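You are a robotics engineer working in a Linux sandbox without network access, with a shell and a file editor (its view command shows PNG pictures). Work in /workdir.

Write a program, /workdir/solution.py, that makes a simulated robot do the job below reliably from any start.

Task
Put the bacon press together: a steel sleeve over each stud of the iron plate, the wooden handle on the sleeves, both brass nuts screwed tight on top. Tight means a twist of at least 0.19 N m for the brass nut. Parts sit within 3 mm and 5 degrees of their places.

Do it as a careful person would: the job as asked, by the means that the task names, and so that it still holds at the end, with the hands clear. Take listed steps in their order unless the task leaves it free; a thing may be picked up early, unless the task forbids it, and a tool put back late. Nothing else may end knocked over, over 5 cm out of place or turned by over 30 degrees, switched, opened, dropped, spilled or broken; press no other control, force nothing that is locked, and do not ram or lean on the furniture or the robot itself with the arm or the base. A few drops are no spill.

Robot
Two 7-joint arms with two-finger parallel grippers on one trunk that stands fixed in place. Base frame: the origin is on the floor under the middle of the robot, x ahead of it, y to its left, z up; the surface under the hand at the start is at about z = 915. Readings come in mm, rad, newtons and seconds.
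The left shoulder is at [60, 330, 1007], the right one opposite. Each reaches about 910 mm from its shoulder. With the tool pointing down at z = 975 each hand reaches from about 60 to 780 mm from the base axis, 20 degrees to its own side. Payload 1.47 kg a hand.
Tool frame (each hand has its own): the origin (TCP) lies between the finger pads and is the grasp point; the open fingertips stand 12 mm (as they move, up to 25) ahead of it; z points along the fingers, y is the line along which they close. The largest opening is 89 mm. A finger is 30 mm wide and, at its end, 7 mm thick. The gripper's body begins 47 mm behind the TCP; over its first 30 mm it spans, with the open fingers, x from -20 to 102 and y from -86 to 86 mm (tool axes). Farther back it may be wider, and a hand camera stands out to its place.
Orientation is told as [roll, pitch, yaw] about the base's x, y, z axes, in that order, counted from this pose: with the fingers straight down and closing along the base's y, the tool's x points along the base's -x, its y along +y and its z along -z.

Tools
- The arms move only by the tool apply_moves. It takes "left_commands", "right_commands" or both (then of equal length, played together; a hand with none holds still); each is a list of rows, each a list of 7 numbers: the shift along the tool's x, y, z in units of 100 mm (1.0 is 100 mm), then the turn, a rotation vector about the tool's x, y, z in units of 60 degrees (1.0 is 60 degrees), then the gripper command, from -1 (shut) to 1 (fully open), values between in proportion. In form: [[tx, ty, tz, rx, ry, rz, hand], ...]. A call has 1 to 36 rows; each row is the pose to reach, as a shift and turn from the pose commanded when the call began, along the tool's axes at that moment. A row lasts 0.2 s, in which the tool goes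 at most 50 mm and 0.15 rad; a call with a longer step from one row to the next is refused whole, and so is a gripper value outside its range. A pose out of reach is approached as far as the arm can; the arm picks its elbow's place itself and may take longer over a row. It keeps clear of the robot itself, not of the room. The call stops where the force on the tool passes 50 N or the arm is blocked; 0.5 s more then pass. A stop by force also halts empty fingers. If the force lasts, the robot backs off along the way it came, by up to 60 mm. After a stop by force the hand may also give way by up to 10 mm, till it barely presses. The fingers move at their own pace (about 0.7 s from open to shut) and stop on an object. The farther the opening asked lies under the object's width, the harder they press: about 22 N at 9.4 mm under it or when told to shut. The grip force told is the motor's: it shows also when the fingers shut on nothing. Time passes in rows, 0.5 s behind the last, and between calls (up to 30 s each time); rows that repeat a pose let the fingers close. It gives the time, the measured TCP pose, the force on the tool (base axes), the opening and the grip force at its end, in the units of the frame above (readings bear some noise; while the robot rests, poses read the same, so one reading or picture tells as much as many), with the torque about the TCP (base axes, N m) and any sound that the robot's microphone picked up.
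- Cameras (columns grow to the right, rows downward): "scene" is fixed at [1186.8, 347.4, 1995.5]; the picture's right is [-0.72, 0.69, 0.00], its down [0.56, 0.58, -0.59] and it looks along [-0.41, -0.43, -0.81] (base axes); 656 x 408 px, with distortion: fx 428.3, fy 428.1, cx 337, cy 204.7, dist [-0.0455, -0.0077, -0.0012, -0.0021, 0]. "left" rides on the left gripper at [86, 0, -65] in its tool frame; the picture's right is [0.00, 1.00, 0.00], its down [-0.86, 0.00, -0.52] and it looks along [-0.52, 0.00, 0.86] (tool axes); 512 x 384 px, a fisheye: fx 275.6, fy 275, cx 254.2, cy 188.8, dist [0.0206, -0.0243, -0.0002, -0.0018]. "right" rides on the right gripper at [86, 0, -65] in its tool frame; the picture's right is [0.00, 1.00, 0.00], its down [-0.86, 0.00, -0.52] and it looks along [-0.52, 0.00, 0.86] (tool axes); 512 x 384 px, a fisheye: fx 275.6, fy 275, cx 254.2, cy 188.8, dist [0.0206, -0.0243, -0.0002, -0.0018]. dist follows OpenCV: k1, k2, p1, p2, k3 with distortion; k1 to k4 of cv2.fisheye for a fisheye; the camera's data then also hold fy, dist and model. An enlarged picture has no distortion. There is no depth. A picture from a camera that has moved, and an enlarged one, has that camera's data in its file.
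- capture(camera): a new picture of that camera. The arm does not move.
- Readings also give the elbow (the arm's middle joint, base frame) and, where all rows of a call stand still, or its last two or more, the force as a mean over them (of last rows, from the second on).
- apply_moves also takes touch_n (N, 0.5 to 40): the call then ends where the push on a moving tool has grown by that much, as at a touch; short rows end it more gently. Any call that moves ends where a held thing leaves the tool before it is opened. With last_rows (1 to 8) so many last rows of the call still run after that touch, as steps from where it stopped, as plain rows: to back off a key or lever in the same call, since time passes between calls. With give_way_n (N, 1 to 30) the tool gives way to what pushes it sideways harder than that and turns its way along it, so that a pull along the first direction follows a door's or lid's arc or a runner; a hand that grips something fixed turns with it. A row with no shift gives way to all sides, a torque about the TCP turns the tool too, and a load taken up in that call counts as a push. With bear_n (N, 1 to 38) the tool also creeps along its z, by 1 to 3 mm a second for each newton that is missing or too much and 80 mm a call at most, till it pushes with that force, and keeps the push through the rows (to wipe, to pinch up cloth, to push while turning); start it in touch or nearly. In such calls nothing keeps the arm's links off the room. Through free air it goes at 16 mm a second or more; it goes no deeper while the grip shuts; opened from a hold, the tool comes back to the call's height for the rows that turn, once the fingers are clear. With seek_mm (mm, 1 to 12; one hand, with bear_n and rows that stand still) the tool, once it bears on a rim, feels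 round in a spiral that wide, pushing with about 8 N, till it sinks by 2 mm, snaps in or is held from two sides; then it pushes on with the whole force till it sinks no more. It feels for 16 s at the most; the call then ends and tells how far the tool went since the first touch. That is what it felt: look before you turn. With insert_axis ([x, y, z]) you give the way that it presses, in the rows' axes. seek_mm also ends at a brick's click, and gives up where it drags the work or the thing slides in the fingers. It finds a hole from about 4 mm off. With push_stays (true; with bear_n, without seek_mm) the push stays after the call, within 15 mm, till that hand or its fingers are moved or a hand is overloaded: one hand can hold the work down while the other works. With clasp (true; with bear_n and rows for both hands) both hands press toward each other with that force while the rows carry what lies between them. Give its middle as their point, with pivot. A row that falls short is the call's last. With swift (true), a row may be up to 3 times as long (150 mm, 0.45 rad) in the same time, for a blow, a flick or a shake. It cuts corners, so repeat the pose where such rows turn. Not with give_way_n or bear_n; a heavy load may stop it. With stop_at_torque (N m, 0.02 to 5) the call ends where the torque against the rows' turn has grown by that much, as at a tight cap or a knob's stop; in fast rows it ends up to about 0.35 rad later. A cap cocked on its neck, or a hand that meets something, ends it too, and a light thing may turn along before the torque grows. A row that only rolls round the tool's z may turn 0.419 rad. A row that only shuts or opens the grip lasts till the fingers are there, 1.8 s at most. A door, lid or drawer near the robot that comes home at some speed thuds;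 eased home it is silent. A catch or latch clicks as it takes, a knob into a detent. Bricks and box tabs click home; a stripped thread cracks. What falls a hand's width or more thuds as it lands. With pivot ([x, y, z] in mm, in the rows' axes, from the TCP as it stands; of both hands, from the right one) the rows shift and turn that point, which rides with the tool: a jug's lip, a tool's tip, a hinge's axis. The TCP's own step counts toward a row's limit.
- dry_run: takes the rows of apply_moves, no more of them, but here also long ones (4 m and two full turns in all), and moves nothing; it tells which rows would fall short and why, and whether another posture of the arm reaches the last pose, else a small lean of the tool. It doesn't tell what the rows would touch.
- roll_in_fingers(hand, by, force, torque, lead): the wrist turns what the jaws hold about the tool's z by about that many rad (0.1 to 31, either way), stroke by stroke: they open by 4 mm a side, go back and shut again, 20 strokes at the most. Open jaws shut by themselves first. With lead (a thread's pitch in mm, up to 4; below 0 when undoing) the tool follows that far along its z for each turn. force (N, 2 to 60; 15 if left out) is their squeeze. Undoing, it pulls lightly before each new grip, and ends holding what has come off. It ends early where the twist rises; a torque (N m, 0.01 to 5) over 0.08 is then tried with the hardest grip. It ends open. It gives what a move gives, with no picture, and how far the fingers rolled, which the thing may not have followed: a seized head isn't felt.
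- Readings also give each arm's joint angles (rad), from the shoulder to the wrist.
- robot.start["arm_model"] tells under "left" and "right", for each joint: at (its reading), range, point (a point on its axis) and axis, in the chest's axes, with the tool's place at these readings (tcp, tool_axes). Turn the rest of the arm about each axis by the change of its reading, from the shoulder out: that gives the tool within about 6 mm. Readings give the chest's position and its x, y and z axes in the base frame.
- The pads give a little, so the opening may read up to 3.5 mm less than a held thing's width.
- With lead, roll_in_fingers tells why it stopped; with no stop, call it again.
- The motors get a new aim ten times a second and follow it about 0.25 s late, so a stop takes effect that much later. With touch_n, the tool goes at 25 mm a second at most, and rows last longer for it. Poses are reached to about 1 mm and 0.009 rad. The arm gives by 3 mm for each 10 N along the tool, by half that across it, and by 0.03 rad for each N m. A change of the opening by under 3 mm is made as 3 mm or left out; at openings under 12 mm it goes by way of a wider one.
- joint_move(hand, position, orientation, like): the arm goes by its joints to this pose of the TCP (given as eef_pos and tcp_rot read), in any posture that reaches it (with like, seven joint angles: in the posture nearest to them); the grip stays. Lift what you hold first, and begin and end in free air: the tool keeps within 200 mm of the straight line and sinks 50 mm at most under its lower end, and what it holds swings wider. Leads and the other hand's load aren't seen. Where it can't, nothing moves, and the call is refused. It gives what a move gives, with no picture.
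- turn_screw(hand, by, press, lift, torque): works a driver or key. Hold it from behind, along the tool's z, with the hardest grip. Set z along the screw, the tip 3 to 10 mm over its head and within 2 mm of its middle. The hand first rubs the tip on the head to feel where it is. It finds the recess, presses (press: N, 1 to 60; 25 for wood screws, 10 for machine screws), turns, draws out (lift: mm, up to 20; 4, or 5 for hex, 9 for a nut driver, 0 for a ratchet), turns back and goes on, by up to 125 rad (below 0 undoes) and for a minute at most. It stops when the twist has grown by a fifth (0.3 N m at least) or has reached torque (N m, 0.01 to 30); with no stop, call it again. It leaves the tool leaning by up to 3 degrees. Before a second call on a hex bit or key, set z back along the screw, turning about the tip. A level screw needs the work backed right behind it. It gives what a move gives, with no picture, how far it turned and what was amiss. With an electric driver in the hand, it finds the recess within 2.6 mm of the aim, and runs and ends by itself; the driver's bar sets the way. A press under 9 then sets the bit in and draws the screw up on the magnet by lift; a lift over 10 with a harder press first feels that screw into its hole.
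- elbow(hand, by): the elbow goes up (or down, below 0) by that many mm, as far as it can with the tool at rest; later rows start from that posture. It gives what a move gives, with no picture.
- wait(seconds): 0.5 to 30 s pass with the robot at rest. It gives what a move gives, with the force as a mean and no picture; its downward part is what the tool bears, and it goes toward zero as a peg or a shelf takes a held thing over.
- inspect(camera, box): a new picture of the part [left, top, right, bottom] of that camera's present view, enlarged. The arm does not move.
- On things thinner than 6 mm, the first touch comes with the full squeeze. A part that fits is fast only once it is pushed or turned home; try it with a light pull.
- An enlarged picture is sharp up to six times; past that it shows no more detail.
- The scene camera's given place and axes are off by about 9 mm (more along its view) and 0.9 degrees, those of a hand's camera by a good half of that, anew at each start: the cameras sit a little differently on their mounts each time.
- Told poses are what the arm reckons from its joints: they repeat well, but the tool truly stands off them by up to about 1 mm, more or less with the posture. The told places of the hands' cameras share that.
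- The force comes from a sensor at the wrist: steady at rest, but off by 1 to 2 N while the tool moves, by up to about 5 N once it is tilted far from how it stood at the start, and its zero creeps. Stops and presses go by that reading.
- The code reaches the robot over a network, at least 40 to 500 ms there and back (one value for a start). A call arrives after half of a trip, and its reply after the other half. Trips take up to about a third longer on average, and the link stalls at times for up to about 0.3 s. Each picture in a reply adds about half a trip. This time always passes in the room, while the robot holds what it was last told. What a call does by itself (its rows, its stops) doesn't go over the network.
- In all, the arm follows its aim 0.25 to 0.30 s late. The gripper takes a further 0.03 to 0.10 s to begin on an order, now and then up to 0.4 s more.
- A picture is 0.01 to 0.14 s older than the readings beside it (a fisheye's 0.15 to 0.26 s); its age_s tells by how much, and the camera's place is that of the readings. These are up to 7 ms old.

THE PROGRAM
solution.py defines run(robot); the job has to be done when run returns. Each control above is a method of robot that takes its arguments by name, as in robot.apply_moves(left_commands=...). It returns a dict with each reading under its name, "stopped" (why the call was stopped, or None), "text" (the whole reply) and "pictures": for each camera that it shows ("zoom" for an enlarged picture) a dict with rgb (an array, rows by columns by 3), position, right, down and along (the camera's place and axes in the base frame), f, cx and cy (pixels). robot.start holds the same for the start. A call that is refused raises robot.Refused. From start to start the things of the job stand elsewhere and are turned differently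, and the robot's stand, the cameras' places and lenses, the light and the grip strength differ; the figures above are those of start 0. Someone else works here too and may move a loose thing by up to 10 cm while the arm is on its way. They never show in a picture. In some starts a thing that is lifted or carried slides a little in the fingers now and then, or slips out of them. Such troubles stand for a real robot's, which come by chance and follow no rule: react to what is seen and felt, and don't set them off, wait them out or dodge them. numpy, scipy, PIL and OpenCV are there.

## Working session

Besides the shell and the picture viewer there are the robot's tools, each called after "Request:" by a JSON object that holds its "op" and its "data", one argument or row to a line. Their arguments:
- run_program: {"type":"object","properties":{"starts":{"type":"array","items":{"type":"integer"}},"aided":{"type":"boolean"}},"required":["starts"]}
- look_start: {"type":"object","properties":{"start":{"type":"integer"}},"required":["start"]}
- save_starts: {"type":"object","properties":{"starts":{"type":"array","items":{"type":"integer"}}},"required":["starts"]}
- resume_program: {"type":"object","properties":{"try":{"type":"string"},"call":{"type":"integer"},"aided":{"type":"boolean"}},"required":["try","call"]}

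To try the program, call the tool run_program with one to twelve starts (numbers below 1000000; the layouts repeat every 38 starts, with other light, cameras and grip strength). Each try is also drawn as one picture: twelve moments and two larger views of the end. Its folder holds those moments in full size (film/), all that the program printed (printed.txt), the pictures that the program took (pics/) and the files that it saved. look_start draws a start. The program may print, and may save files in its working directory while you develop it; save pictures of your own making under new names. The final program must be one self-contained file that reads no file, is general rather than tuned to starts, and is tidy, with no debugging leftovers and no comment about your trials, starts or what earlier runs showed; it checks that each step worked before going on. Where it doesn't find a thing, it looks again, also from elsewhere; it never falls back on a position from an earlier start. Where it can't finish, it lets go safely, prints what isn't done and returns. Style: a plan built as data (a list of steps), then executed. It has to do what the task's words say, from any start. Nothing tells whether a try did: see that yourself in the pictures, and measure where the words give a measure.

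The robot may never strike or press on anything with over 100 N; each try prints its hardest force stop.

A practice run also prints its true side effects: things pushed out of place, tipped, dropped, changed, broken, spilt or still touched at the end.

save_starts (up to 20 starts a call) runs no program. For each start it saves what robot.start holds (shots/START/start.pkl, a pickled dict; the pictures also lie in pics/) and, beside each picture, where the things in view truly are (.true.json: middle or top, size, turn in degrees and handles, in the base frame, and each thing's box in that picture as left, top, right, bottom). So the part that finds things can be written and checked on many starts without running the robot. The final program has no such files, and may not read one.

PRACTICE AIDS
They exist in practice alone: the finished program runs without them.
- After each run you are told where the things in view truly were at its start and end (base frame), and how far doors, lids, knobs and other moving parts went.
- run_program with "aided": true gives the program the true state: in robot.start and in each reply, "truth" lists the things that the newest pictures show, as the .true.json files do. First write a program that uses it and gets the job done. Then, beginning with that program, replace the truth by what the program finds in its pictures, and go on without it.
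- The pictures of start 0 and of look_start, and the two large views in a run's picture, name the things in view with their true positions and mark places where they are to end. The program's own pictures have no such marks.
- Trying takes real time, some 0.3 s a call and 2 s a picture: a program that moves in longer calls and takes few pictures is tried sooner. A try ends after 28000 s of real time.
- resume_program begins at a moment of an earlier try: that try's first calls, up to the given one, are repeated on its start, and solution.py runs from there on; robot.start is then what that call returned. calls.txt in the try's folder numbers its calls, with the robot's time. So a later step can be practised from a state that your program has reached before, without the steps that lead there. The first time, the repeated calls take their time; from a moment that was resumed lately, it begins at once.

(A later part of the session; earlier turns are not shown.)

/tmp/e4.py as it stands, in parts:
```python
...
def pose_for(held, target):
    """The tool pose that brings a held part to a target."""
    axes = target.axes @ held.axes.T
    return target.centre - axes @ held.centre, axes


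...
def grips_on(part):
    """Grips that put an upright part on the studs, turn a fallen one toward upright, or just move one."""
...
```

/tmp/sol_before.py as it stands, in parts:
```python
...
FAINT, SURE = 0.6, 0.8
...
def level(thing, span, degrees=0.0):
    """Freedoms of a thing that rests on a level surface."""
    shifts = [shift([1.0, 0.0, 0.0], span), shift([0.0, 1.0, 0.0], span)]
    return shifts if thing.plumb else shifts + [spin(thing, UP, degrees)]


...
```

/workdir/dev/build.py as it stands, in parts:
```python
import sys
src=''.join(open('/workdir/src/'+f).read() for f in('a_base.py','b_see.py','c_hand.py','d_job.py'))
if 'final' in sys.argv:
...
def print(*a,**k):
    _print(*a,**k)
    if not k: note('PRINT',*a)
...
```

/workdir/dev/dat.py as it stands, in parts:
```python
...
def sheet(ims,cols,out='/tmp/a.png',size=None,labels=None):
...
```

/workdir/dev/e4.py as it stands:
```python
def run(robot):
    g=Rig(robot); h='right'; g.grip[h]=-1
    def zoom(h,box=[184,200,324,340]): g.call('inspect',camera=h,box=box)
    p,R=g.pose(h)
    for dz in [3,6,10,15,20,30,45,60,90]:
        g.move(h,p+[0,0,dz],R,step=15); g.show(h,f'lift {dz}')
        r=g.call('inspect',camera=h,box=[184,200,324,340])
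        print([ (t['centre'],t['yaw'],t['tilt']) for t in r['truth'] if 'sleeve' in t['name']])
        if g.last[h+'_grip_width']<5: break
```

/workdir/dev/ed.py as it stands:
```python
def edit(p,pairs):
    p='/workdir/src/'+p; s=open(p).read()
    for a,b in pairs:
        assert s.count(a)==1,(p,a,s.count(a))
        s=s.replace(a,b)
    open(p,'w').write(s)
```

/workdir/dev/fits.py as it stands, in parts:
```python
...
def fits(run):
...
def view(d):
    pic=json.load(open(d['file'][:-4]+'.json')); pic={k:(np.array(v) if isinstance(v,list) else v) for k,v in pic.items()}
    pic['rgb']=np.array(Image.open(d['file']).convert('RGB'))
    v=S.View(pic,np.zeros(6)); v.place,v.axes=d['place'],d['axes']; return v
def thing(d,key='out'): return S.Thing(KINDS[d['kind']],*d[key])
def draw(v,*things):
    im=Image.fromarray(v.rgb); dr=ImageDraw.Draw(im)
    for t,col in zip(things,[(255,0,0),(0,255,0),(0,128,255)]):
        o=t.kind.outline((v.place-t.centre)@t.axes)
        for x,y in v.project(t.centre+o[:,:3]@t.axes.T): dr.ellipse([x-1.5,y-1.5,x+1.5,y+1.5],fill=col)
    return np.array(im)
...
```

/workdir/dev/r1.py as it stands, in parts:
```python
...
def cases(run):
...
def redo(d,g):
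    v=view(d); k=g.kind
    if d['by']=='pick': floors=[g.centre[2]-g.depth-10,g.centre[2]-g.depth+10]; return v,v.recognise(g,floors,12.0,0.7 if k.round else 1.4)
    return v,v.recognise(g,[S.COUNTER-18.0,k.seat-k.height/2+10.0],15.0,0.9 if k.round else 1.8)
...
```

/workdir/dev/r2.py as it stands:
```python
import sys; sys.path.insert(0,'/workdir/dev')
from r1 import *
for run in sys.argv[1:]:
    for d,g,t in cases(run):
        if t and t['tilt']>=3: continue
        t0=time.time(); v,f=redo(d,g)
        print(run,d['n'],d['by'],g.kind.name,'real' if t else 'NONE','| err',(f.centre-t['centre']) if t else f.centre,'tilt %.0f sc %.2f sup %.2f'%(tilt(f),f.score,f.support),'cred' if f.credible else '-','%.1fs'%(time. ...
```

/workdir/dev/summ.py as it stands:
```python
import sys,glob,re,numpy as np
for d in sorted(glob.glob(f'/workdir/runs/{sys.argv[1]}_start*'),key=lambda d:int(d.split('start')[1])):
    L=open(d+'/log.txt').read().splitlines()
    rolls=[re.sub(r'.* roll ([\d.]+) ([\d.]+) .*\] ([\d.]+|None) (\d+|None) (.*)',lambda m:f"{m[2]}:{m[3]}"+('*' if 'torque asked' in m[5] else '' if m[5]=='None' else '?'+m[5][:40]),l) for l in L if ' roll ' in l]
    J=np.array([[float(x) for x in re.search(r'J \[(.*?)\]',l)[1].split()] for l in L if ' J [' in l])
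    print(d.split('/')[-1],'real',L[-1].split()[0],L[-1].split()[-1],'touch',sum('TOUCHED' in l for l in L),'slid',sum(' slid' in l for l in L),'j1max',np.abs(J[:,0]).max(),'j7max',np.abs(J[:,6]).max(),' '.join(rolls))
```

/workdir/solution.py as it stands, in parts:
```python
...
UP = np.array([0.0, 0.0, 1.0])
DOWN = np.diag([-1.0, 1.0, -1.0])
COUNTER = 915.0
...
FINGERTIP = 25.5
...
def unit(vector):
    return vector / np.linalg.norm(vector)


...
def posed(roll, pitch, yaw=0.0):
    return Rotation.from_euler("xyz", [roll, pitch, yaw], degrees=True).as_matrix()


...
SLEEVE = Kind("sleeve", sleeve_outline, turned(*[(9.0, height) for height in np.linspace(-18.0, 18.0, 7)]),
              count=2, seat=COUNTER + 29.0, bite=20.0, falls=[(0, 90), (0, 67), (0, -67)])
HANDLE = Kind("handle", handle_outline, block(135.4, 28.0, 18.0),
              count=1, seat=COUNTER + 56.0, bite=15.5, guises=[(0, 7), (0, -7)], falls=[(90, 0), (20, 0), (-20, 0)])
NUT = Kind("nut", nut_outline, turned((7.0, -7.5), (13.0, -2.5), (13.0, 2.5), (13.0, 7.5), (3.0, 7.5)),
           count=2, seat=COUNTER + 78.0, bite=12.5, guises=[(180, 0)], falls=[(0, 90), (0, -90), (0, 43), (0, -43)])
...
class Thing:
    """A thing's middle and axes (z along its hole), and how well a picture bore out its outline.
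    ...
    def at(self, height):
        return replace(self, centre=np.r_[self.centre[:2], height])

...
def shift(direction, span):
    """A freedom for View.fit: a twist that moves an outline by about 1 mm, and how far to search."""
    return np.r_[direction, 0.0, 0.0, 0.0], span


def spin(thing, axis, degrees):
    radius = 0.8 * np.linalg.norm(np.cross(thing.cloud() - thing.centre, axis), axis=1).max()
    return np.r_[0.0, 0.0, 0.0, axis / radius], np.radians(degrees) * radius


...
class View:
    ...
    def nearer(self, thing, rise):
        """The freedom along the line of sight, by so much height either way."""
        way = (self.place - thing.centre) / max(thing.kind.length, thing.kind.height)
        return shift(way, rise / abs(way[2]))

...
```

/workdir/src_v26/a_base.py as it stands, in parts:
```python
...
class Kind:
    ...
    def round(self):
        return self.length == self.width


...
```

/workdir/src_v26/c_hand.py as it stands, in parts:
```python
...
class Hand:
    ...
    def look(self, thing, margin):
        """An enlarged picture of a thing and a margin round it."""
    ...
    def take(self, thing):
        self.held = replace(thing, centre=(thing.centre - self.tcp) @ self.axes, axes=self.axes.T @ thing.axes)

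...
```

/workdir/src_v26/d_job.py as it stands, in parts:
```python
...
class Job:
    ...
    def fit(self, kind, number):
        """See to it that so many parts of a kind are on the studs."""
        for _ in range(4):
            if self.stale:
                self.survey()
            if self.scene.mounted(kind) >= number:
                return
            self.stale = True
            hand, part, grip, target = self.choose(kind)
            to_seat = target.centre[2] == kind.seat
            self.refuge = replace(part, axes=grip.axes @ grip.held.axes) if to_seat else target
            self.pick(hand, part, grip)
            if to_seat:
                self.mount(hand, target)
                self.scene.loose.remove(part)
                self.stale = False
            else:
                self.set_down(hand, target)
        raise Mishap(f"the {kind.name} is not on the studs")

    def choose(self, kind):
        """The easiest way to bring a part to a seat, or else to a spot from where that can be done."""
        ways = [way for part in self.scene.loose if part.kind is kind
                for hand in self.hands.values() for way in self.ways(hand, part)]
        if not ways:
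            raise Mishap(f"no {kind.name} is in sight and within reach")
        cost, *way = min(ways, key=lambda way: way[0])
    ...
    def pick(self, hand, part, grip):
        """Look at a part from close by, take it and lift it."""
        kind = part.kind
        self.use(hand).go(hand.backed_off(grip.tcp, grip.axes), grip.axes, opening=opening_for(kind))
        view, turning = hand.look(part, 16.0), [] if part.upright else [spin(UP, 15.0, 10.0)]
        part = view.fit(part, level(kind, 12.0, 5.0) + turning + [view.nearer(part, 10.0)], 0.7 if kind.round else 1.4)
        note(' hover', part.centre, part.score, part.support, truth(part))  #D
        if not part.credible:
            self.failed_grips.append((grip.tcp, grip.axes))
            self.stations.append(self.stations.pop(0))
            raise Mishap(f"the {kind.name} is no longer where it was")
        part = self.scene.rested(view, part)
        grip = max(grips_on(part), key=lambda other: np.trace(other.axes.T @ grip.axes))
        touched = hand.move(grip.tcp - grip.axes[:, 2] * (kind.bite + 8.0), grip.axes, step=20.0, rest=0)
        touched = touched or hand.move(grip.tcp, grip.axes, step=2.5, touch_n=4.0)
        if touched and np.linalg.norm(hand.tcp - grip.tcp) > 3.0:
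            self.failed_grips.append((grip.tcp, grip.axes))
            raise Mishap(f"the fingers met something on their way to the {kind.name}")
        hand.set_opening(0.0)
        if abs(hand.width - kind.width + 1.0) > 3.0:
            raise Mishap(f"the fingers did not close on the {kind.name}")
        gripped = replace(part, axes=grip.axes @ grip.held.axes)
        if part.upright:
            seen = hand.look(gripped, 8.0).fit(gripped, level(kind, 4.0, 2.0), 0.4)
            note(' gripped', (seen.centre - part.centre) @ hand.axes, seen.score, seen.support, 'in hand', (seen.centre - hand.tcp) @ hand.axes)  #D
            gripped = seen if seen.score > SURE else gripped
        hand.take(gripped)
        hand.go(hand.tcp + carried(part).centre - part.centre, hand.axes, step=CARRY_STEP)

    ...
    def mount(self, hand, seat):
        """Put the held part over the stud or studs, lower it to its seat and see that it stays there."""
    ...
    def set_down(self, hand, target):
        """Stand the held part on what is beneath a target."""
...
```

```bash
cd /workdir; python /tmp/e4.py && python dev/build.py && cat > dev/g1.py <<'EOF'
import sys,time; sys.path.insert(0,'/workdir')
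import solution as S, numpy as np
from solution import *
def show(kind,roll,pitch,yaw=20):
    t=Thing(kind,np.array([450.,0,0]),posed(roll,pitch,yaw)); t=t.at(COUNTER+t.depth)
    t0=time.time(); G=list(grips_on(t)); print('==',kind.name,roll,pitch,'z',t.centre[2].round(1),len(G),'grips %.2fs'%(time.time()-t0))
    seen=set()
    for g in sorted(G,key=lambda g:g.cost):
        if g.manner in seen: continue
        seen.add(g.manner)
        if len(seen)>9: break
        tip=np.array([[x,y,FINGERTIP] for x in(-15,15) for y in(-g.opening/2-7,g.opening/2+7)])
        tg=Thing(kind,np.zeros(3),g.stance); tg=tg.at(tg.depth); tcp,ax=pose_for(g.held,tg)
        print('  ',g.for_studs,'cost %.1f'%g.cost,'tool',S.euler(g.axes@DOWN),'held',g.held.centre-UP*FINGERTIP,'open %.0f'%g.opening,'low %.1f'%((g.tcp+tip@g.axes.T)[:,2].min()-COUNTER),'stance',S.euler(g.stance),'tool',S.euler(ax@DOWN),'low %.1f'%(tcp+tip@ax.T)[:,2].min(),'axis err %.2f'%(1-abs((g.axes@g.held.axes)[:,2]@t.axes[:,2])))
for a in [(SLEEVE,0,90),(SLEEVE,0,67),(NUT,180,0),(NUT,0,90),(NUT,0,43),(HANDLE,90,0),(HANDLE,0,7),(HANDLE,0,0)]: show(*a)
EOF
python dev/g1.py
```

```text
== sleeve 0 90 z 924.0 24 grips 0.01s
   False cost 1.9 tool [  0 -12  20] held [-2.   0.  -3.5] open 36 low 2.0 stance [  0 -10   0] tool [ 0 68  0] low 5.9 axis err 0.00
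   False cost 3.3 tool [  0 -20  20] held [-1.   0.  -1.5] open 36 low 2.1 stance [  0 -10   0] tool [ 0 60  0] low 6.4 axis err 0.00
   False cost 4.5 tool [  0 -28  20] held [ 2.  0. -1.] open 36 low 2.0 stance [  0 -10   0] tool [ 0 52  0] low 5.3 axis err 0.00
   False cost 5.6 tool [ 0 68 20] held [-7.   0.   1.5] open 36 low 2.1 stance [ 0 10  0] tool [  0 -12   0] low 16.2 axis err 0.00
   False cost 6.0 tool [ 0 60 20] held [-7.  0.  0.] open 36 low 2.1 stance [ 0 10  0] tool [  0 -20   0] low 11.8 axis err 0.00
   False cost 6.0 tool [ 0 52 20] held [-3.  0.  4.] open 36 low 2.0 stance [ 0 10  0] tool [  0 -28   0] low 14.4 axis err 0.00
   False cost 10.2 tool [ 0  0 95] held [ 0.   0.  -6.5] open 54 low 2.5 stance [90  0  0] tool [0 0 0] low 2.5 axis err 0.03
   False cost 10.2 tool [  0   0 -85] held [ 0.   0.  -6.5] open 54 low 2.5 stance [-90   0   0] tool [0 0 0] low 2.5 axis err 0.03
   False cost 10.5 tool [  0   0 -85] held [0. 0. 2.] open 54 low 11.0 stance [-90   0   0] tool [0 0 0] low 11.0 axis err 0.03
== sleeve 0 67 z 930.3 20 grips 0.00s
   False cost 0.9 tool [   0   -4 -160] held [-6.   0.  -6.5] open 36 low 7.4 stance [0 0 0] tool [ 0 63  0] low 7.0 axis err 0.00
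   False cost 1.2 tool [   0   -4 -160] held [-10.    0.   -2.5] open 36 low 11.1 stance [0 0 0] tool [ 0 63  0] low 12.4 axis err 0.00
   False cost 1.2 tool [   0  -12 -160] held [-7.   0.  -6.5] open 36 low 4.4 stance [0 0 0] tool [ 0 55  0] low 7.7 axis err 0.00
   False cost 1.6 tool [   0  -20 -160] held [-6.   0.  -6.5] open 36 low 2.0 stance [0 0 0] tool [ 0 47  0] low 7.0 axis err 0.00
   False cost 1.9 tool [   0  -12 -160] held [-8.   0.   0.5] open 36 low 11.0 stance [0 0 0] tool [ 0 55  0] low 12.6 axis err 0.00
   False cost 2.0 tool [   0  -28 -160] held [-1.   0.  -6.5] open 36 low 2.1 stance [0 0 0] tool [ 0 39  0] low 4.1 axis err 0.00
   False cost 2.7 tool [   0  -20 -160] held [-7.   0.   3.5] open 36 low 11.1 stance [0 0 0] tool [ 0 47  0] low 14.5 axis err 0.00
   False cost 2.7 tool [ 0 44 20] held [ 0.  0. -4.] open 36 low 2.0 stance [0 0 0] tool [  0 -23   0] low 8.5 axis err 0.00
   False cost 3.0 tool [ 0 52 20] held [-3.  0. -6.] open 36 low 2.2 stance [0 0 0] tool [  0 -15   0] low 7.5 axis err -0.00
== nut 180 0 z 922.5 72 grips 0.03s
   False cost 6.6 tool [  0 -12  20] held [-3.   0.  -1.5] open 44 low 2.3 stance [180 -80 180] tool [ 0 68  0] low 2.4 axis err 0.00
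   False cost 8.7 tool [ 0 60 20] held [-10.   0.  -2.] open 44 low 2.2 stance [180  80 180] tool [  0 -20   0] low 3.7 axis err 0.00
   False cost 9.0 tool [ 0 68 20] held [-10.   0.  -2.] open 44 low 2.1 stance [180  80 180] tool [  0 -12   0] low 7.0 axis err 0.00
== nut 0 90 z 928.0 18 grips 0.01s
   False cost 2.2 tool [   0  -12 -160] held [-10.   0.  -5.] open 44 low 2.9 stance [  0 -10   0] tool [ 0 68  0] low 2.1 axis err 0.00
   False cost 3.2 tool [   0  -20 -160] held [-9.   0.  -2.5] open 44 low 2.4 stance [  0 -10   0] tool [ 0 60  0] low 2.2 axis err 0.00
   False cost 4.8 tool [ 0 68 20] held [-4.  0. -2.] open 44 low 2.1 stance [ 0 10  0] tool [  0 -12   0] low 2.7 axis err 0.00
   False cost 5.3 tool [ 0 60 20] held [-3.  0.  0.] open 44 low 2.6 stance [ 0 10  0] tool [  0 -20   0] low 2.4 axis err 0.00
   False cost 6.4 tool [   0  -28 -160] held [-7.  0.  0.] open 44 low 2.7 stance [  0 -10   0] tool [ 0 52  0] low 2.3 axis err 0.00
   False cost 7.1 tool [ 0 52 20] held [0.  0.  1.5] open 44 low 2.1 stance [ 0 10  0] tool [  0 -28   0] low 2.9 axis err 0.00
   False cost 10.1 tool [  0   0 -85] held [ 0.   0.  -6.5] open 33 low 6.5 stance [-90   0   0] tool [0 0 0] low 6.5 axis err 0.03
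   False cost 10.2 tool [ 0  0 95] held [ 0.   0.  -6.5] open 33 low 6.5 stance [90  0  0] tool [0 0 0] low 6.5 axis err 0.03
   False cost 10.2 tool [  0   0 -85] held [ 0.   0.  -1.5] open 33 low 11.5 stance [-90   0   0] tool [0 0 0] low 11.5 axis err 0.03
== nut 0 43 z 925.7 23 grips 0.00s
   False cost 1.9 tool [   0   -4 -160] held [-10.   0.  -3.] open 44 low 6.0 stance [0 0 0] tool [ 0 39  0] low 2.0 axis err 0.00
   False cost 2.1 tool [   0    4 -160] held [-10.    0.   -2.5] open 44 low 7.9 stance [0 0 0] tool [ 0 47  0] low 2.1 axis err 0.00
   False cost 2.2 tool [   0  -12 -160] held [-10.   0.  -3.] open 44 low 2.6 stance [0 0 0] tool [ 0 31  0] low 2.4 axis err 0.00
   False cost 2.9 tool [   0   12 -160] held [-10.   0.  -2.] open 44 low 7.7 stance [0 0 0] tool [ 0 55  0] low 2.3 axis err 0.00
   False cost 2.9 tool [   0  -20 -160] held [-5.   0.  -1.5] open 44 low 2.4 stance [0 0 0] tool [ 0 23  0] low 2.2 axis err 0.00
   False cost 2.9 tool [ 0 20 20] held [ 5.   0.  -1.5] open 44 low 2.4 stance [0 0 0] tool [  0 -23   0] low 2.2 axis err 0.00
   False cost 3.2 tool [ 0 28 20] held [ 0.   0.  -1.5] open 44 low 2.3 stance [0 0 0] tool [  0 -15   0] low 2.2 axis err -0.00
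   False cost 3.2 tool [   0  -28 -160] held [ 0.   0.  -1.5] open 44 low 2.3 stance [0 0 0] tool [ 0 15  0] low 2.2 axis err -0.00
   False cost 3.2 tool [ 0 36 20] held [-5.  0. -3.] open 44 low 2.4 stance [0 0 0] tool [ 0 -7  0] low 2.1 axis err 0.00
== handle 90 0 z 929.0 80 grips 0.10s
   False cost 0.7 tool [ 0  0 20] held [4.  0.  3.5] open 36 low 17.5 stance [48  0  0] tool [-42   0   0] low 2.2 axis err 0.00
   False cost 0.7 tool [ 0  0 20] held [4.  0.  3.5] open 36 low 17.5 stance [-48   0   0] tool [42  0  0] low 2.2 axis err 0.00
   False cost 1.5 tool [ 0  0 20] held [22.   0.   3.5] open 36 low 17.5 stance [48  0  0] tool [-42   0   0] low 2.2 axis err 0.00
   False cost 1.5 tool [ 0  0 20] held [-22.    0.    3.5] open 36 low 17.5 stance [48  0  0] tool [-42   0   0] low 2.2 axis err 0.00
   False cost 1.5 tool [ 0  0 20] held [22.   0.   3.5] open 36 low 17.5 stance [-48   0   0] tool [42  0  0] low 2.2 axis err 0.00
   False cost 1.5 tool [ 0  0 20] held [-22.    0.    3.5] open 36 low 17.5 stance [-48   0   0] tool [42  0  0] low 2.2 axis err 0.00
   False cost 2.1 tool [ 0 20 20] held [-7.   0.   6.5] open 36 low 17.4 stance [-48   0   0] tool [44 15 14] low 2.1 axis err 0.00
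   False cost 2.1 tool [ 0 20 20] held [-7.   0.   6.5] open 36 low 17.4 stance [48  0  0] tool [-44  15 -14] low 2.1 axis err 0.00
   False cost 2.2 tool [ 0  0 20] held [46.   0.   3.5] open 36 low 17.5 stance [48  0  0] tool [-42   0   0] low 2.2 axis err 0.00
== handle 0 7 z 932.2 40 grips 0.02s
   False cost 0.7 tool [ 0  7 20] held [ 4.   0.  -6.5] open 46 low 8.4 stance [0 0 0] tool [0 0 0] low 2.5 axis err 0.00
   False cost 0.8 tool [ 0  7 20] held [-10.    0.   -5.5] open 46 low 11.1 stance [0 0 0] tool [0 0 0] low 3.5 axis err 0.00
   False cost 0.8 tool [   0   -7 -160] held [10.   0.  -5.5] open 46 low 11.1 stance [0 0 0] tool [0 0 0] low 3.5 axis err 0.00
   False cost 1.2 tool [   0   13 -160] held [-3.  0. -3.] open 46 low 11.6 stance [0 0 0] tool [ 0 20  0] low 2.1 axis err 0.00
   False cost 1.5 tool [ 0  7 20] held [22.   0.  -6.5] open 46 low 6.2 stance [0 0 0] tool [0 0 0] low 2.5 axis err 0.00
   False cost 1.5 tool [ 0  7 20] held [-22.    0.   -6.5] open 46 low 11.6 stance [0 0 0] tool [0 0 0] low 2.5 axis err 0.00
   False cost 1.7 tool [ 0  7 20] held [15.   0.  -2.5] open 46 low 11.0 stance [0 0 0] tool [0 0 0] low 6.5 axis err 0.00
   False cost 1.7 tool [   0   -7 -160] held [-15.    0.   -2.5] open 46 low 11.0 stance [0 0 0] tool [0 0 0] low 6.5 axis err 0.00
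   False cost 1.8 tool [ 0 27 20] held [-10.   0.  -4.] open 46 low 11.3 stance [0 0 0] tool [ 0 20  0] low 3.5 axis err 0.00
== handle 0 0 z 924.0 48 grips 0.02s
   True cost 0.0 tool [ 0  0 20] held [ 0.   0.  -6.5] open 46 low 2.5 stance [0 0 0] tool [0 0 0] low 2.5 axis err 0.00
   False cost 0.5 tool [ 0  0 20] held [ 4.   0.  -6.5] open 46 low 2.5 stance [0 0 0] tool [0 0 0] low 2.5 axis err 0.00
   True cost 0.8 tool [ 0 10 20] held [-1.26 -0.   -4.18] open 46 low 2.5 stance [0 0 0] tool [ 0 10  0] low 2.5 axis err 0.00
   False cost 1.1 tool [ 0  0 20] held [0.  0.  2.5] open 46 low 11.5 stance [0 0 0] tool [0 0 0] low 11.5 axis err 0.00
   False cost 1.2 tool [ 0  0 20] held [22.   0.  -6.5] open 46 low 2.5 stance [0 0 0] tool [0 0 0] low 2.5 axis err 0.00
   False cost 1.2 tool [ 0  0 20] held [-22.    0.   -6.5] open 46 low 2.5 stance [0 0 0] tool [0 0 0] low 2.5 axis err 0.00
   False cost 1.4 tool [ 0 20 20] held [-3.  0. -3.] open 46 low 2.1 stance [0 0 0] tool [ 0 20  0] low 2.1 axis err 0.00
   True cost 1.7 tool [ 0 20 20] held [-3.06  0.   -2.57] open 46 low 2.5 stance [0 0 0] tool [ 0 20  0] low 2.5 axis err 0.00
   False cost 1.9 tool [ 0  0 20] held [17.   0.   2.5] open 46 low 11.5 stance [0 0 0] tool [0 0 0] low 11.5 axis err 0.00
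```

```bash
cd /workdir; cat > /tmp/e5.py <<'EOF'
import sys,re; sys.path.insert(0,'/workdir/dev')
from ed import edit
edit('c_hand.py',[
('LEANS = np.arange(-28.0, 69.0, 8.0)\nLARGEST_SWING = 80.0','LEANS = np.arange(-26.0, 65.0, 6.0)\nLARGEST_SWING = 78.0'),
('elif abs(axes[1, 2]) > 0.9:','elif abs(axes[1, 2]) > 0.9 and abs(axes[0, 2]) < 0.1:'),
])
edit('d_job.py',[
('''                self.stale = False
            elif target.centre[2] == kind.seat:
                self.refuge = replace(part, axes=grip.axes @ grip.held.axes)
                self.pick(hand, part, grip)
                self.mount(hand, target)
                self.stale = False
            else:
                self.refuge = Thing(kind, target.centre, target.axes @ planned.stance.T @ grip.stance)
                self.pick(hand, part, grip)
                self.set_down(hand, self.refuge)
''','''                self.stale = False
                continue
            self.refuge = replace(part, axes=grip.axes @ grip.held.axes)
            self.pick(hand, self.refuge, grip)
            if target.centre[2] == kind.seat:
                self.mount(hand, target)
                self.stale = False
            else:
                self.set_down(hand, target)
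'''),
('''        gripped = replace(part, axes=grip.axes @ grip.held.axes)
        if grip.for_studs:
            seen = hand.look(gripped, 8.0).fit(gripped, level(gripped, 4.0, 2.0), 0.4)
''','''        if grip.for_studs:
            seen = hand.look(part, 8.0).fit(part, level(part, 4.0, 2.0), 0.4)
'''),
('''            gripped = seen if seen.score > SURE else gripped
        hand.take(gripped)
''','''            part = seen if seen.score > SURE else part
        hand.take(part)
'''),
])
EOF
python /tmp/e5.py; python dev/build.py; python dev/g1.py | grep -A3 "==" | cut -c1-170 | head -24; sleep 200;  pgrep -f r2.py; cat /tmp/r2a.txt /tmp/r2b.txt > /tmp/r2.txt; wc -l /tmp/r2.txt; echo real not upright or not credible; grep real /tmp/r2.txt | grep -v "tilt 0 .*cred"; echo phantom credible;  grep NONE /tmp/r2.txt | grep cred
```

```text
== sleeve 0 90 z 924.0 16 grips 0.00s
   False cost 2.4 tool [  0 -14  20] held [-1.  0. -3.] open 36 low 2.2 stance [  0 -12   0] tool [ 0 64  0] low 5.6 axis err 0.00
   False cost 3.3 tool [  0 -20  20] held [-1.   0.  -1.5] open 36 low 2.1 stance [  0 -12   0] tool [ 0 58  0] low 6.8 axis err 0.00
   False cost 4.2 tool [  0 -26  20] held [-3.  0.  1.] open 36 low 2.0 stance [  0 -12   0] tool [ 0 52  0] low 10.6 axis err 0.00
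--
== sleeve 0 67 z 930.3 20 grips 0.00s
   False cost 1.1 tool [   0   -8 -160] held [-7.   0.  -6.5] open 36 low 5.8 stance [0 0 0] tool [ 0 59  0] low 7.8 axis err 0.00
   False cost 1.3 tool [   0  -14 -160] held [-7.   0.  -6.5] open 36 low 3.7 stance [0 0 0] tool [ 0 53  0] low 7.7 axis err 0.00
   False cost 1.5 tool [   0   -8 -160] held [-8.  0. -1.] open 36 low 11.1 stance [0 0 0] tool [ 0 59  0] low 11.5 axis err 0.00
--
== nut 180 0 z 922.5 72 grips 0.02s
   False cost 7.6 tool [  0 -14  20] held [-2.  0. -1.] open 44 low 2.4 stance [180 -78 180] tool [ 0 64  0] low 2.2 axis err 0.00
   False cost 8.6 tool [ 0 58 20] held [-10.   0.  -2.] open 44 low 2.2 stance [180  78 180] tool [  0 -20   0] low 3.8 axis err 0.00
   False cost 8.8 tool [ 0 64 20] held [-10.   0.  -2.] open 44 low 2.1 stance [180  78 180] tool [  0 -14   0] low 6.3 axis err 0.00
== nut 0 90 z 928.0 10 grips 0.00s
   False cost 2.2 tool [   0  -14 -160] held [-10.   0.  -5.] open 44 low 2.1 stance [  0 -12   0] tool [ 0 64  0] low 2.1 axis err 0.00
   False cost 3.2 tool [   0  -20 -160] held [-9.   0.  -2.5] open 44 low 2.4 stance [  0 -12   0] tool [ 0 58  0] low 2.4 axis err 0.00
   False cost 4.7 tool [ 0 64 20] held [-4.  0. -2.] open 44 low 2.2 stance [ 0 12  0] tool [  0 -14   0] low 2.3 axis err 0.00
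--
== nut 0 43 z 925.7 26 grips 0.00s
   False cost 1.9 tool [   0   -2 -160] held [-10.    0.   -2.5] open 44 low 7.3 stance [0 0 0] tool [ 0 41  0] low 2.3 axis err -0.00
   False cost 2.1 tool [   0   -8 -160] held [-10.   0.  -3.] open 44 low 4.2 stance [0 0 0] tool [ 0 35  0] low 2.2 axis err 0.00
   False cost 2.1 tool [   0    4 -160] held [-10.    0.   -2.5] open 44 low 7.9 stance [0 0 0] tool [ 0 47  0] low 2.1 axis err 0.00
--
6394
6396
657 /tmp/r2.txt
real not upright or not credible
026_start16 34 fit_as sleeve real | err [ 37.5  13.9 -25.1] tilt 90 sc 1.17 sup 0.37 - 3.5s
phantom credible
025_start5 5 fit_as sleeve NONE | err [426.1 247.  948. ] tilt 67 sc 1.45 sup 0.71 cred 3.2s
025_start5 7 fit_as sleeve NONE | err [425.5 246.8 949.2] tilt 67 sc 1.49 sup 0.69 cred 3.5s
025_start5 8 fit_as sleeve NONE | err [387.5 247.3 948.1] tilt 78 sc 1.38 sup 0.65 cred 3.3s
025_start5 40 fit_as sleeve NONE | err [418.7 250.  953.4] tilt 67 sc 1.58 sup 0.75 cred 3.5s
025_start5 42 fit_as sleeve NONE | err [380.1 250.  954.1] tilt 72 sc 1.39 sup 0.71 cred 3.1s
025_start9 5 fit_as sleeve NONE | err [357.9 245.8 955.6] tilt 76 sc 1.71 sup 0.81 cred 3.2s
025_start9 7 fit_as sleeve NONE | err [395.6 246.  954.2] tilt 70 sc 1.73 sup 0.89 cred 3.2s
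025_start9 39 fit_as sleeve NONE | err [400.2 251.9 953.1] tilt 70 sc 1.71 sup 0.90 cred 3.4s
025_start9 40 fit_as sleeve NONE | err [361.3 250.4 963.2] tilt 76 sc 1.70 sup 0.87 cred 3.2s
025_start11 6 fit_as sleeve NONE | err [412.8 254.3 955.4] tilt 67 sc 1.72 sup 0.84 cred 3.6s
025_start11 7 fit_as sleeve NONE | err [372.6 252.9 963.1] tilt 74 sc 1.75 sup 0.89 cred 3.4s
025_start11 8 fit_as sleeve NONE | err [635.4 269.8 875.9] tilt 52 sc 1.50 sup 0.57 cred 3.9s
025_start11 9 fit_as sleeve NONE | err [412.8 254.2 955.5] tilt 67 sc 1.65 sup 0.80 cred 3.2s
025_start11 40 fit_as sleeve NONE | err [415.6 252.7 949.8] tilt 67 sc 1.65 sup 0.75 cred 3.5s
025_start11 41 fit_as sleeve NONE | err [637.6 266.3 869. ] tilt 53 sc 1.53 sup 0.78 cred 3.6s
025_start11 42 fit_as sleeve NONE | err [377.6 252.8 950.2] tilt 74 sc 1.73 sup 0.88 cred 3.3s
025_start11 43 fit_as sleeve NONE | err [416.1 252.9 948.3] tilt 67 sc 1.61 sup 0.64 cred 3.3s
025_start16 4 fit_as sleeve NONE | err [372.5 253.4 956.4] tilt 74 sc 1.48 sup 0.71 cred 3.3s
025_start16 6 fit_as sleeve NONE | err [410.1 253.3 957. ] tilt 67 sc 1.51 sup 0.65 cred 3.1s
025_start16 7 fit_as sleeve NONE | err [624.3 266.  887.5] tilt 51 sc 1.34 sup 0.62 cred 3.5s
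025_start16 34 fit_as sleeve NONE | err [414.8 253.1 951.4] tilt 67 sc 1.53 sup 0.76 cred 3.2s
025_start16 38 fit_as sleeve NONE | err [415.9 253.7 948.6] tilt 67 sc 1.49 sup 0.71 cred 3.3s
025_start16 50 fit_as sleeve NONE | err [513.3 252.7 939.2] tilt 90 sc 1.37 sup 0.53 cred 3.4s
025_start16 61 fit_as sleeve NONE | err [374.9 252.2 955.9] tilt 76 sc 1.43 sup 0.64 cred 3.8s
025_start16 62 fit_as sleeve NONE | err [414.2 253.5 950.1] tilt 67 sc 1.59 sup 0.83 cred 3.4s
025_start16 75 fit_as sleeve NONE | err [513.5 252.5 938.7] tilt 90 sc 1.44 sup 0.51 cred 3.3s
025_start16 84 fit_as sleeve NONE | err [414.3 252.9 951.6] tilt 67 sc 1.62 sup 0.76 cred 3.5s
025_start16 86 fit_as sleeve NONE | err [376.4 252.9 951. ] tilt 74 sc 1.40 sup 0.69 cred 3.6s
025_start16 100 fit_as sleeve NONE | err [513.  252.1 941.3] tilt 92 sc 1.49 sup 0.70 cred 3.4s
025_start16 107 fit_as sleeve NONE | err [375.8 251.8 957.6] tilt 73 sc 1.41 sup 0.67 cred 3.7s
025_start16 110 fit_as sleeve NONE | err [415.6 253.5 949.3] tilt 67 sc 1.44 sup 0.61 cred 3.8s
025_start16 124 fit_as sleeve NONE | err [513.4 252.3 940.3] tilt 90 sc 1.43 sup 0.61 cred 3.7s
025_start16 130 fit_as sleeve NONE | err [415.2 253.3 949.6] tilt 67 sc 1.53 sup 0.78 cred 3.4s
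025_start16 146 fit_as sleeve NONE | err [513.8 252.5 939.5] tilt 90 sc 1.43 sup 0.56 cred 2.8s
025_start16 154 fit_as sleeve NONE | err [414.7 253.1 950.9] tilt 67 sc 1.54 sup 0.76 cred 3.2s
025_start16 157 fit_as sleeve NONE | err [376.7 253.  950.4] tilt 74 sc 1.50 sup 0.75 cred 3.3s
025_start16 158 fit_as sleeve NONE | err [414.5 253.  951.2] tilt 67 sc 1.49 sup 0.74 cred 3.1s
025_start16 172 fit_as sleeve NONE | err [513.2 250.  948.6] tilt 88 sc 1.54 sup 0.80 cred 3.3s
025_start17 37 fit_as sleeve NONE | err [374.4 344.2 951.7] tilt 84 sc 1.67 sup 0.55 cred 3.6s
```

```bash
cd /workdir; cat > dev/r3.py <<'EOF'
import sys; sys.path.insert(0,'/workdir/dev')
from r1 import *
ims=[];lab=[]
for a in sys.argv[1:]:
    run,ns=a.split(':'); ns=[int(n) for n in ns.split(',')]
    for d,g,t in cases(run):
        if d['n'] in ns:
            v,f=redo(d,g); ims.append(draw(v,f)); lab.append(f"{run} {d['n']} {f.score:.2f} {f.support:.2f}")
sheet(ims,4,size=380,labels=lab)
EOF
python dev/r3.py 025_start5:5,8 025_start9:7 025_start11:8,41 025_start16:34,172 025_start17:37
```

```text
(no output)
```

View /tmp/a.png

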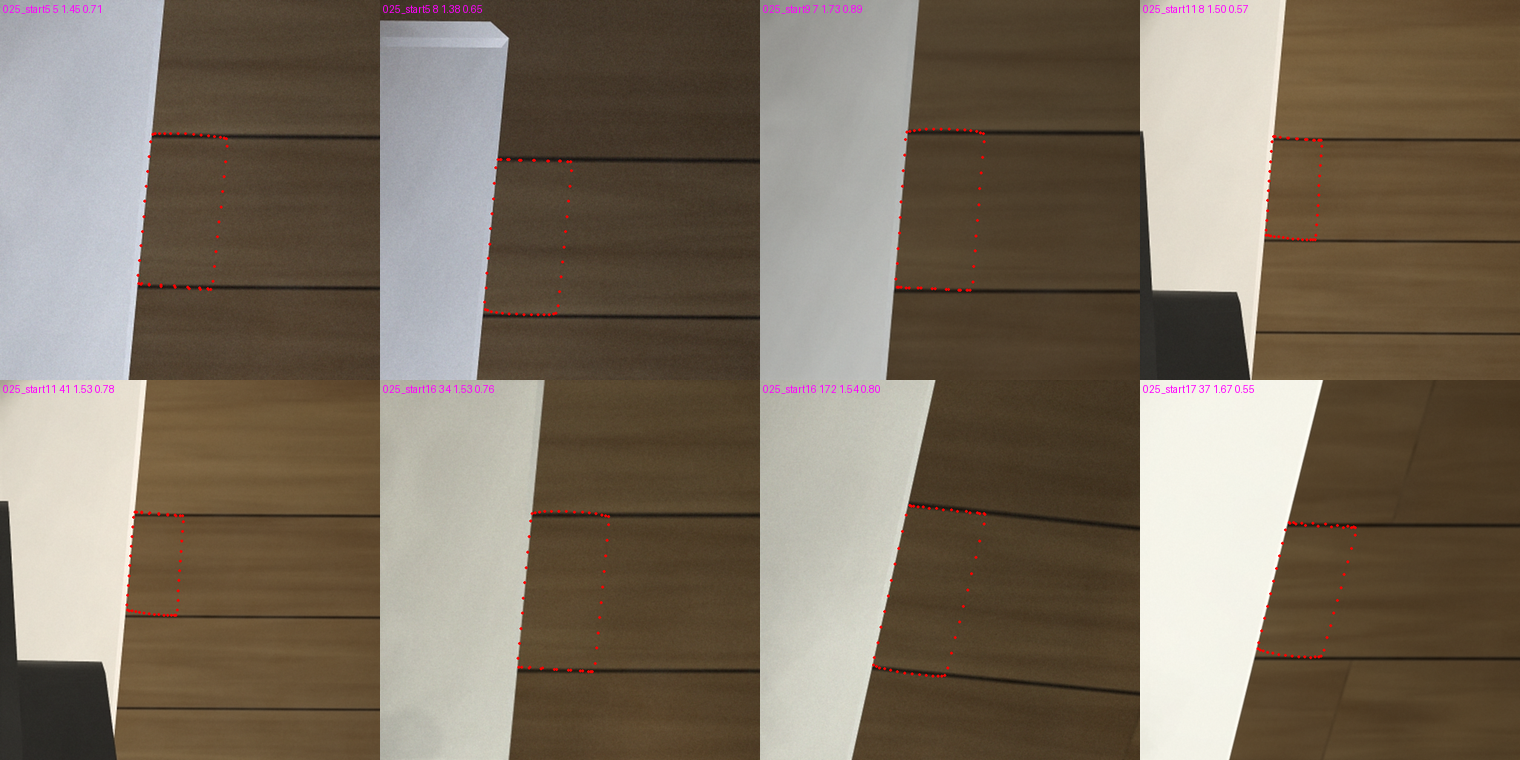

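```bash
cd /workdir; pkill -f r2.py; cat > dev/r4.py <<'EOF'
import sys; sys.path.insert(0,'/workdir/dev')
from r1 import *
from solution import *
for run in sys.argv[1:]:
    seen_n=set()
    for d in fits(run):
        if d['by']!='check_hold' or d['n'] in seen_n or d['kind']!='handle': continue
        seen_n.add(d['n'])
        v=view(d); part=thing(d,'guess'); across=part.axes[:,1]
        seen=v.fit(part,level(part,1.0,0.5),0.3)
        t0=time.time()
        fr=[shift(np.cross(across,unit(v.place-part.centre)),12.0),shift(across,0.0),v.nearer(part,10.0),spin(part,across,25.0)]
        slid=v.fit(v.fit(part,fr,0.7),[(t,0.6) for t,_ in fr],0.3)
        print(run,d['n'],'seen %.2f'%seen.score,'slid %.2f'%slid.score,(slid.centre-seen.centre)@part.axes,np.degrees(Rotation.from_matrix(seen.axes.T@slid.axes).as_rotvec()),'%.1fs'%(time.time()-t0),flush=True)
EOF
timeout 500 python dev/r4.py 025_start{3,4,5,7,9,10,11,12,15,17,18} 026_start{16,20,21,22}; grep -n -A14 "choose handle" runs/026_start20/log.txt | grep -v " mv " | cut -c1-190 | tail -40
```

```text
025_start3 63 seen 0.78 slid 1.91 [ 1.  -0.8 -4.6] [-0.  -0.2 -0.9] 1.7s
025_start4 62 seen 1.56 slid 1.64 [ 0.7 -0.  -0.8] [-0.  -0.3 -0.1] 1.9s
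025_start5 59 seen 1.59 slid 1.70 [ 1.   0.  -1.6] [-0.  -0.8 -0.1] 1.6s
025_start7 59 seen 1.05 slid 1.79 [ 5.3  0.  -4.3] [-0.  -1.  -0.3] 1.7s
025_start9 68 seen 1.40 slid 1.96 [ 1.7 -0.1 -2.3] [-0.  -0.6 -0. ] 1.9s
025_start10 48 seen 1.66 slid 1.76 [ 0.9 -0.  -1.2] [ 0.  -0.4  0.1] 2.0s
025_start11 73 seen 1.36 slid 1.79 [ 1.5 -0.  -2.1] [-0.  -0.7 -0. ] 2.0s
025_start12 67 seen 0.56 slid 1.40 [ 2.9 -0.8 -4.2] [-0.  -1.  -0.9] 2.0s
025_start15 53 seen 1.36 slid 1.68 [ 1.   0.1 -1.6] [ 0.  -0.3 -0.1] 1.5s
025_start17 54 seen 1.82 slid 1.86 [ 0.6 -0.  -0.5] [ 0.  -0.6  0.1] 2.1s
025_start18 64 seen 1.71 slid 1.78 [ 0.7 -0.1 -1.1] [-0.  -0.1  0.1] 1.6s
026_start20 113 seen 0.37 slid 1.04 [ 2.5  1.3 -4.9] [ 0.  -1.2  0.2] 1.9s
026_start20 148 seen 1.14 slid 1.65 [ 6.1  0.1 -6.7] [ 0.  -5.1  0.3] 1.8s
026_start20 151 seen 0.55 slid 1.69 [ 3.2  1.1 -5.1] [-0.   0.2  0.6] 2.0s
026_start22 82 seen 1.58 slid 1.72 [ 1.3  0.  -1.6] [-0.  -0.9 -0. ] 1.7s
213: 748 choose handle cost 2.3 left [528.77 157.31 924.  ] hd -252 lean 20.0 -> [607.37 -50.23 971.  ] 88
215- 755    ready [ 390.64  190.73 1169.7 ] [ 0.4  -0.34  0.    1.8   0.    1.69 -1.17]
217- 759  hover [528.52 156.67 924.43] 2.2 1.81 ('TRUE', array([0.52, 1.67, 0.43]), 0, -72.0)
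221- 771  gripped [-0.14  0.34 -0.05] 1.84 1.32 in hand [-3.03  0.58 23.19]
224- 779 CHAOS drop handle [ 552.09   64.06 1014.96] seat [607.37 -50.23 971.  ]
226- 784 CHAOS now [('handle', [545.0, 58.0, 931.0], 6)]
227- 784 PRINT put the handle on the sleeves: chaos
--
259: 889 choose handle cost 0.7 right [529.12  68.8  953.18] hd -56 lean 0.0 -> [608.8  -50.69 971.  ] -91
261- 897    ready [ 390.74  191.13 1170.2 ] [ 0.35 -0.34  0.03  1.8   0.02  1.69 -1.19]
264- 904    ready [ 389.87 -191.16 1169.5 ] [ 0.4  -0.34  0.    1.8   0.    1.68 -1.17]
266- 909  hover [539.99  62.72 941.67] 1.25 0.54 ('TRUE', array([-5.01,  4.72, 10.67]), 6, -59.0)
270- 920  gripped [ 1.97  3.12 -0.  ] 0.61 -0.06 in hand [ 1.79  2.03 19.54]
273- 930  stud [-4.58 -0.5   0.  ] 1.74 1.19
--
329:1121 choose handle cost 6.6 left [534.11  60.85 924.  ] hd -240 lean 30.0 -> [612.71 -29.65 971.  ] 86
331-1128    ready [ 390.64  191.23 1170.2 ] [ 0.35 -0.34  0.04  1.8   0.02  1.69 -1.18]
333-1133  hover [530.33  62.53 929.72] 1.63 1.18 ('TRUE', array([0.33, 0.53, 0.72]), 7, -62.0)
337-1148  gripped [-2.9   0.91 -1.69] 1.11 0.03 in hand [-7.83  1.07 22.17]
340-1157  stud [-3.46 -5.94  0.  ] 0.5 -0.06
341-1157 PRINT put the handle on the sleeves: the stud is not where it was
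--
380:1291 choose handle cost 26.3 right [539.96  56.06 924.  ] hd -58 lean 0.0 -> [612.62 -28.54 971.  ] -93
382-1298    ready [ 390.64  191.03 1170.1 ] [ 0.36 -0.34  0.03  1.8   0.01  1.69 -1.18]
385-1308    ready [ 389.57 -190.56 1170.  ] [ 0.4  -0.34  0.    1.8   0.    1.69 -1.18]
387-1313  hover [533.36  57.49 933.9 ] 1.55 0.9 ('TRUE', array([-1.64,  0.49,  3.9 ]), 7, -60.0)
391-1325  gripped [2.3  1.04 0.01] 1.09 0.33 in hand [ 2.4   0.38 18.69]
394-1339  stud [-2.92 -1.52  0.  ] 1.65 1.03
```

```bash
cd /workdir; sed -i "s/ or d\['kind'\]!='handle'//; s/across=part.axes\[:,1\]/across=v.axes[:,0]; across=part.axes[:,1]*np.sign(part.axes[:,1]@across)/; s/print(run,d\['n'\],/print(run,d['n'],d['kind'],/" dev/r4.py; timeout 500 python dev/r4.py 025_start{3,4,5,7,9,10,11,12,15,17,18} | grep -v handle | sort -k3,3 | cut -c1-110; python dev/summ.py 025 | cut -c1-70; grep -h -B12 TOUCHED runs/025*/log.txt | grep "==\|TOUCH\|hold\|slid" | cut -c1-150
```

```text
025_start10 53 nut seen 1.79 slid 1.86 [-0.1  0.  -0. ] [-0.   0.8  0. ] 0.3s
025_start10 58 nut seen 1.75 slid 1.76 [-0.2  0.   0.1] [-0.   0.6  0. ] 0.3s
025_start11 78 nut seen 2.56 slid 2.59 [ 0.2  0.  -0.2] [0.  0.1 0. ] 0.3s
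025_start11 83 nut seen 1.75 slid 1.81 [-0.6 -0.1  0.6] [0.  0.2 0. ] 0.3s
025_start12 72 nut seen 1.87 slid 2.17 [-1.7 -0.   1.4] [-0.   0.1 -0. ] 0.3s
025_start12 77 nut seen 1.65 slid 1.67 [-0.3 -0.   0.4] [-0.   0.2  0. ] 0.3s
025_start15 58 nut seen 1.76 slid 1.77 [-0.2 -0.   0.1] [ 0.  -0.1 -0. ] 0.3s
025_start15 66 nut seen 1.88 slid 1.94 [-0.3 -0.   0.6] [-0.   0.1  0. ] 0.3s
025_start17 59 nut seen 2.10 slid 2.39 [-1.8 -0.   1.4] [ 0.  1. -0.] 0.3s
025_start17 64 nut seen 2.13 slid 2.15 [-0.  0. -0.] [ 0.   0.3 -0. ] 0.3s
025_start18 69 nut seen 2.53 slid 2.54 [ 0. -0. -0.] [-0.   0.2  0. ] 0.3s
025_start18 74 nut seen 1.80 slid 1.81 [-0.2  0.   0.3] [ 0.   0.5 -0. ] 0.3s
025_start3 68 nut seen 2.27 slid 2.36 [-0.1 -0.   0.1] [-0.  -0.6 -0. ] 0.4s
025_start3 73 nut seen 1.89 slid 2.27 [-1.1 -0.1  1. ] [-0.  -0.3 -0. ] 0.4s
025_start4 67 nut seen 2.43 slid 2.48 [-0.5 -0.   0.5] [-0. -0.  0.] 0.3s
025_start4 72 nut seen 1.67 slid 1.83 [-0.8 -0.   1.3] [-0.  1. -0.] 0.4s
025_start5 64 nut seen 1.61 slid 1.65 [ 0.3 -0.  -0.3] [ 0.  0. -0.] 0.3s
025_start5 72 nut seen 2.12 slid 2.15 [ 0.5 -0.  -0.4] [-0.  -0.3  0. ] 0.3s
025_start7 64 nut seen 1.91 slid 2.20 [ 1.2  0.  -1.2] [0.  0.5 0. ] 0.3s
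025_start7 69 nut seen 1.93 slid 1.93 [-0.1 -0.   0.1] [-0.   0.1  0. ] 0.3s
025_start9 73 nut seen 1.96 slid 2.05 [ 0.1 -0.  -0.1] [ 0.   0.7 -0. ] 0.3s
025_start9 78 nut seen 2.13 slid 2.19 [-0.1  0.  -0. ] [ 0.   0.8 -0. ] 0.3s
025_start10 37 sleeve seen 1.73 slid 1.77 [ 0.1  0.  -0.2] [-0.   0.5  0. ] 0.4s
025_start10 42 sleeve seen 1.48 slid 1.57 [ 0.4 -0.  -0.5] [-0.   0.9  0. ] 0.4s
025_start11 57 sleeve seen 1.82 slid 1.94 [ 0.9 -0.1 -0.9] [0.  0.6 0. ] 0.4s
025_start11 62 sleeve seen 1.85 slid 2.01 [ 0.8 -0.1 -1.1] [0.  0.4 0. ] 0.4s
025_start12 40 sleeve seen 1.44 slid 1.46 [-0.2 -0.   0.1] [ 0.   0.2 -0. ] 0.4s
025_start12 45 sleeve seen 1.43 slid 1.48 [-0.7 -0.   0.4] [-0.   0.3 -0. ] 0.4s
025_start15 42 sleeve seen 1.81 slid 1.83 [ 0.3  0.  -0.3] [-0.   0.1 -0. ] 0.4s
025_start15 47 sleeve seen 1.46 slid 1.52 [ 0.6  0.  -0.9] [-0.   0.3  0. ] 0.4s
025_start17 43 sleeve seen 1.74 slid 1.75 [ 0.  0. -0.] [ 0.  -0.1  0. ] 0.4s
025_start17 48 sleeve seen 1.53 slid 1.55 [-0.1 -0.   0.1] [ 0.   0.2 -0. ] 0.4s
025_start18 53 sleeve seen 1.52 slid 1.54 [ 0.4 -0.  -0.5] [-0.   0.5 -0. ] 0.4s
025_start18 58 sleeve seen 1.43 slid 1.50 [ 0.5 -0.  -0.7] [ 0.   0.2 -0. ] 0.4s
025_start3 44 sleeve seen 1.49 slid 1.50 [-0.2  0.   0.1] [0. 0. 0.] 0.4s
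025_start3 57 sleeve seen 1.56 slid 1.64 [ 0.3  0.  -0.5] [0.  0.7 0. ] 0.4s
025_start4 51 sleeve seen 1.35 slid 1.38 [-0.3  0.   0.1] [ 0.   0.4 -0. ] 0.4s
025_start4 56 sleeve seen 1.73 slid 1.77 [ 0.1  0.  -0.2] [ 0.   0.5 -0. ] 0.4s
025_start5 48 sleeve seen 1.52 slid 1.76 [ 1.3 -0.1 -1.2] [0.  0.1 0. ] 0.4s
025_start5 53 sleeve seen 1.15 slid 1.46 [ 1.7 -0.1 -2.1] [ 0.   0.2 -0. ] 0.4s
025_start7 41 sleeve seen 1.49 slid 1.56 [ 0.7 -0.  -0.6] [-0.   0.1 -0. ] 0.4s
025_start7 53 sleeve seen 1.63 slid 1.74 [ 0.3  0.  -1.7] [-0.   0.6 -0. ] 0.4s
025_start9 57 sleeve seen 2.00 slid 2.18 [ 1.  -0.1 -1.1] [ 0.   0.7 -0. ] 0.4s
025_start9 62 sleeve seen 1.82 slid 1.88 [ 0.4 -0.1 -0.6] [-0.   0.6 -0. ] 0.4s
025_start3 real 2162 135.9 touch 1 slid 1 j1max 1.26 j7max 2.77 0.36:1
025_start4 real 2201 186.46 touch 0 slid 0 j1max 1.11 j7max 2.77 0.36:
025_start5 real 2281 148.01 touch 0 slid 1 j1max 1.3 j7max 2.69 0.36:1
025_start7 real 1844 127.79 touch 1 slid 0 j1max 1.15 j7max 2.68 0.36:
025_start9 real 2165 207.19 touch 0 slid 0 j1max 1.2 j7max 2.77 0.36:1
025_start10 real 1666 91.7 touch 0 slid 0 j1max 1.0 j7max 2.77 0.36:12
025_start11 real 2147 189.41 touch 0 slid 0 j1max 1.21 j7max 2.76 0.36
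025_start12 real 2019 122.0 touch 1 slid 1 j1max 1.3 j7max 3.06 0.36:1
025_start15 real 2065 112.0 touch 0 slid 0 j1max 1.11 j7max 2.77 0.36:
025_start16 real 3082 751.6 touch 0 slid 0 j1max 1.29 j7max 2.77 
025_start17 real 1859 123.07 touch 1 slid 0 j1max 0.91 j7max 2.69 0.36
025_start18 real 2086 186.99 touch 0 slid 0 j1max 1.15 j7max 2.76 0.36
1236  hold [ 0.05 -0.02 -0.  ] 1.87 2.06
1249  TOUCHED [ 0.   -0.04 -1.71]
 992  hold [0. 0. 0.] 2.1 2.08
1007  TOUCHED [-0.06 -0.86 -1.58]
1245  hold [0.26 0.84 0.05] 0.78 1.29
1247  slid [-1.53  0.05  4.38] [ 0.   -0.16 -0.  ] 1.91 ('TRUE', array([ -60.84, -189.72,   86.18]), 0, -98.0)
1264  TOUCHED [ 0.23 -0.25 -2.79]
 998  hold [-0.06 -0.32 -0.  ] 1.06 1.09
1012  TOUCHED [ 0.14 -0.03  0.18]
```

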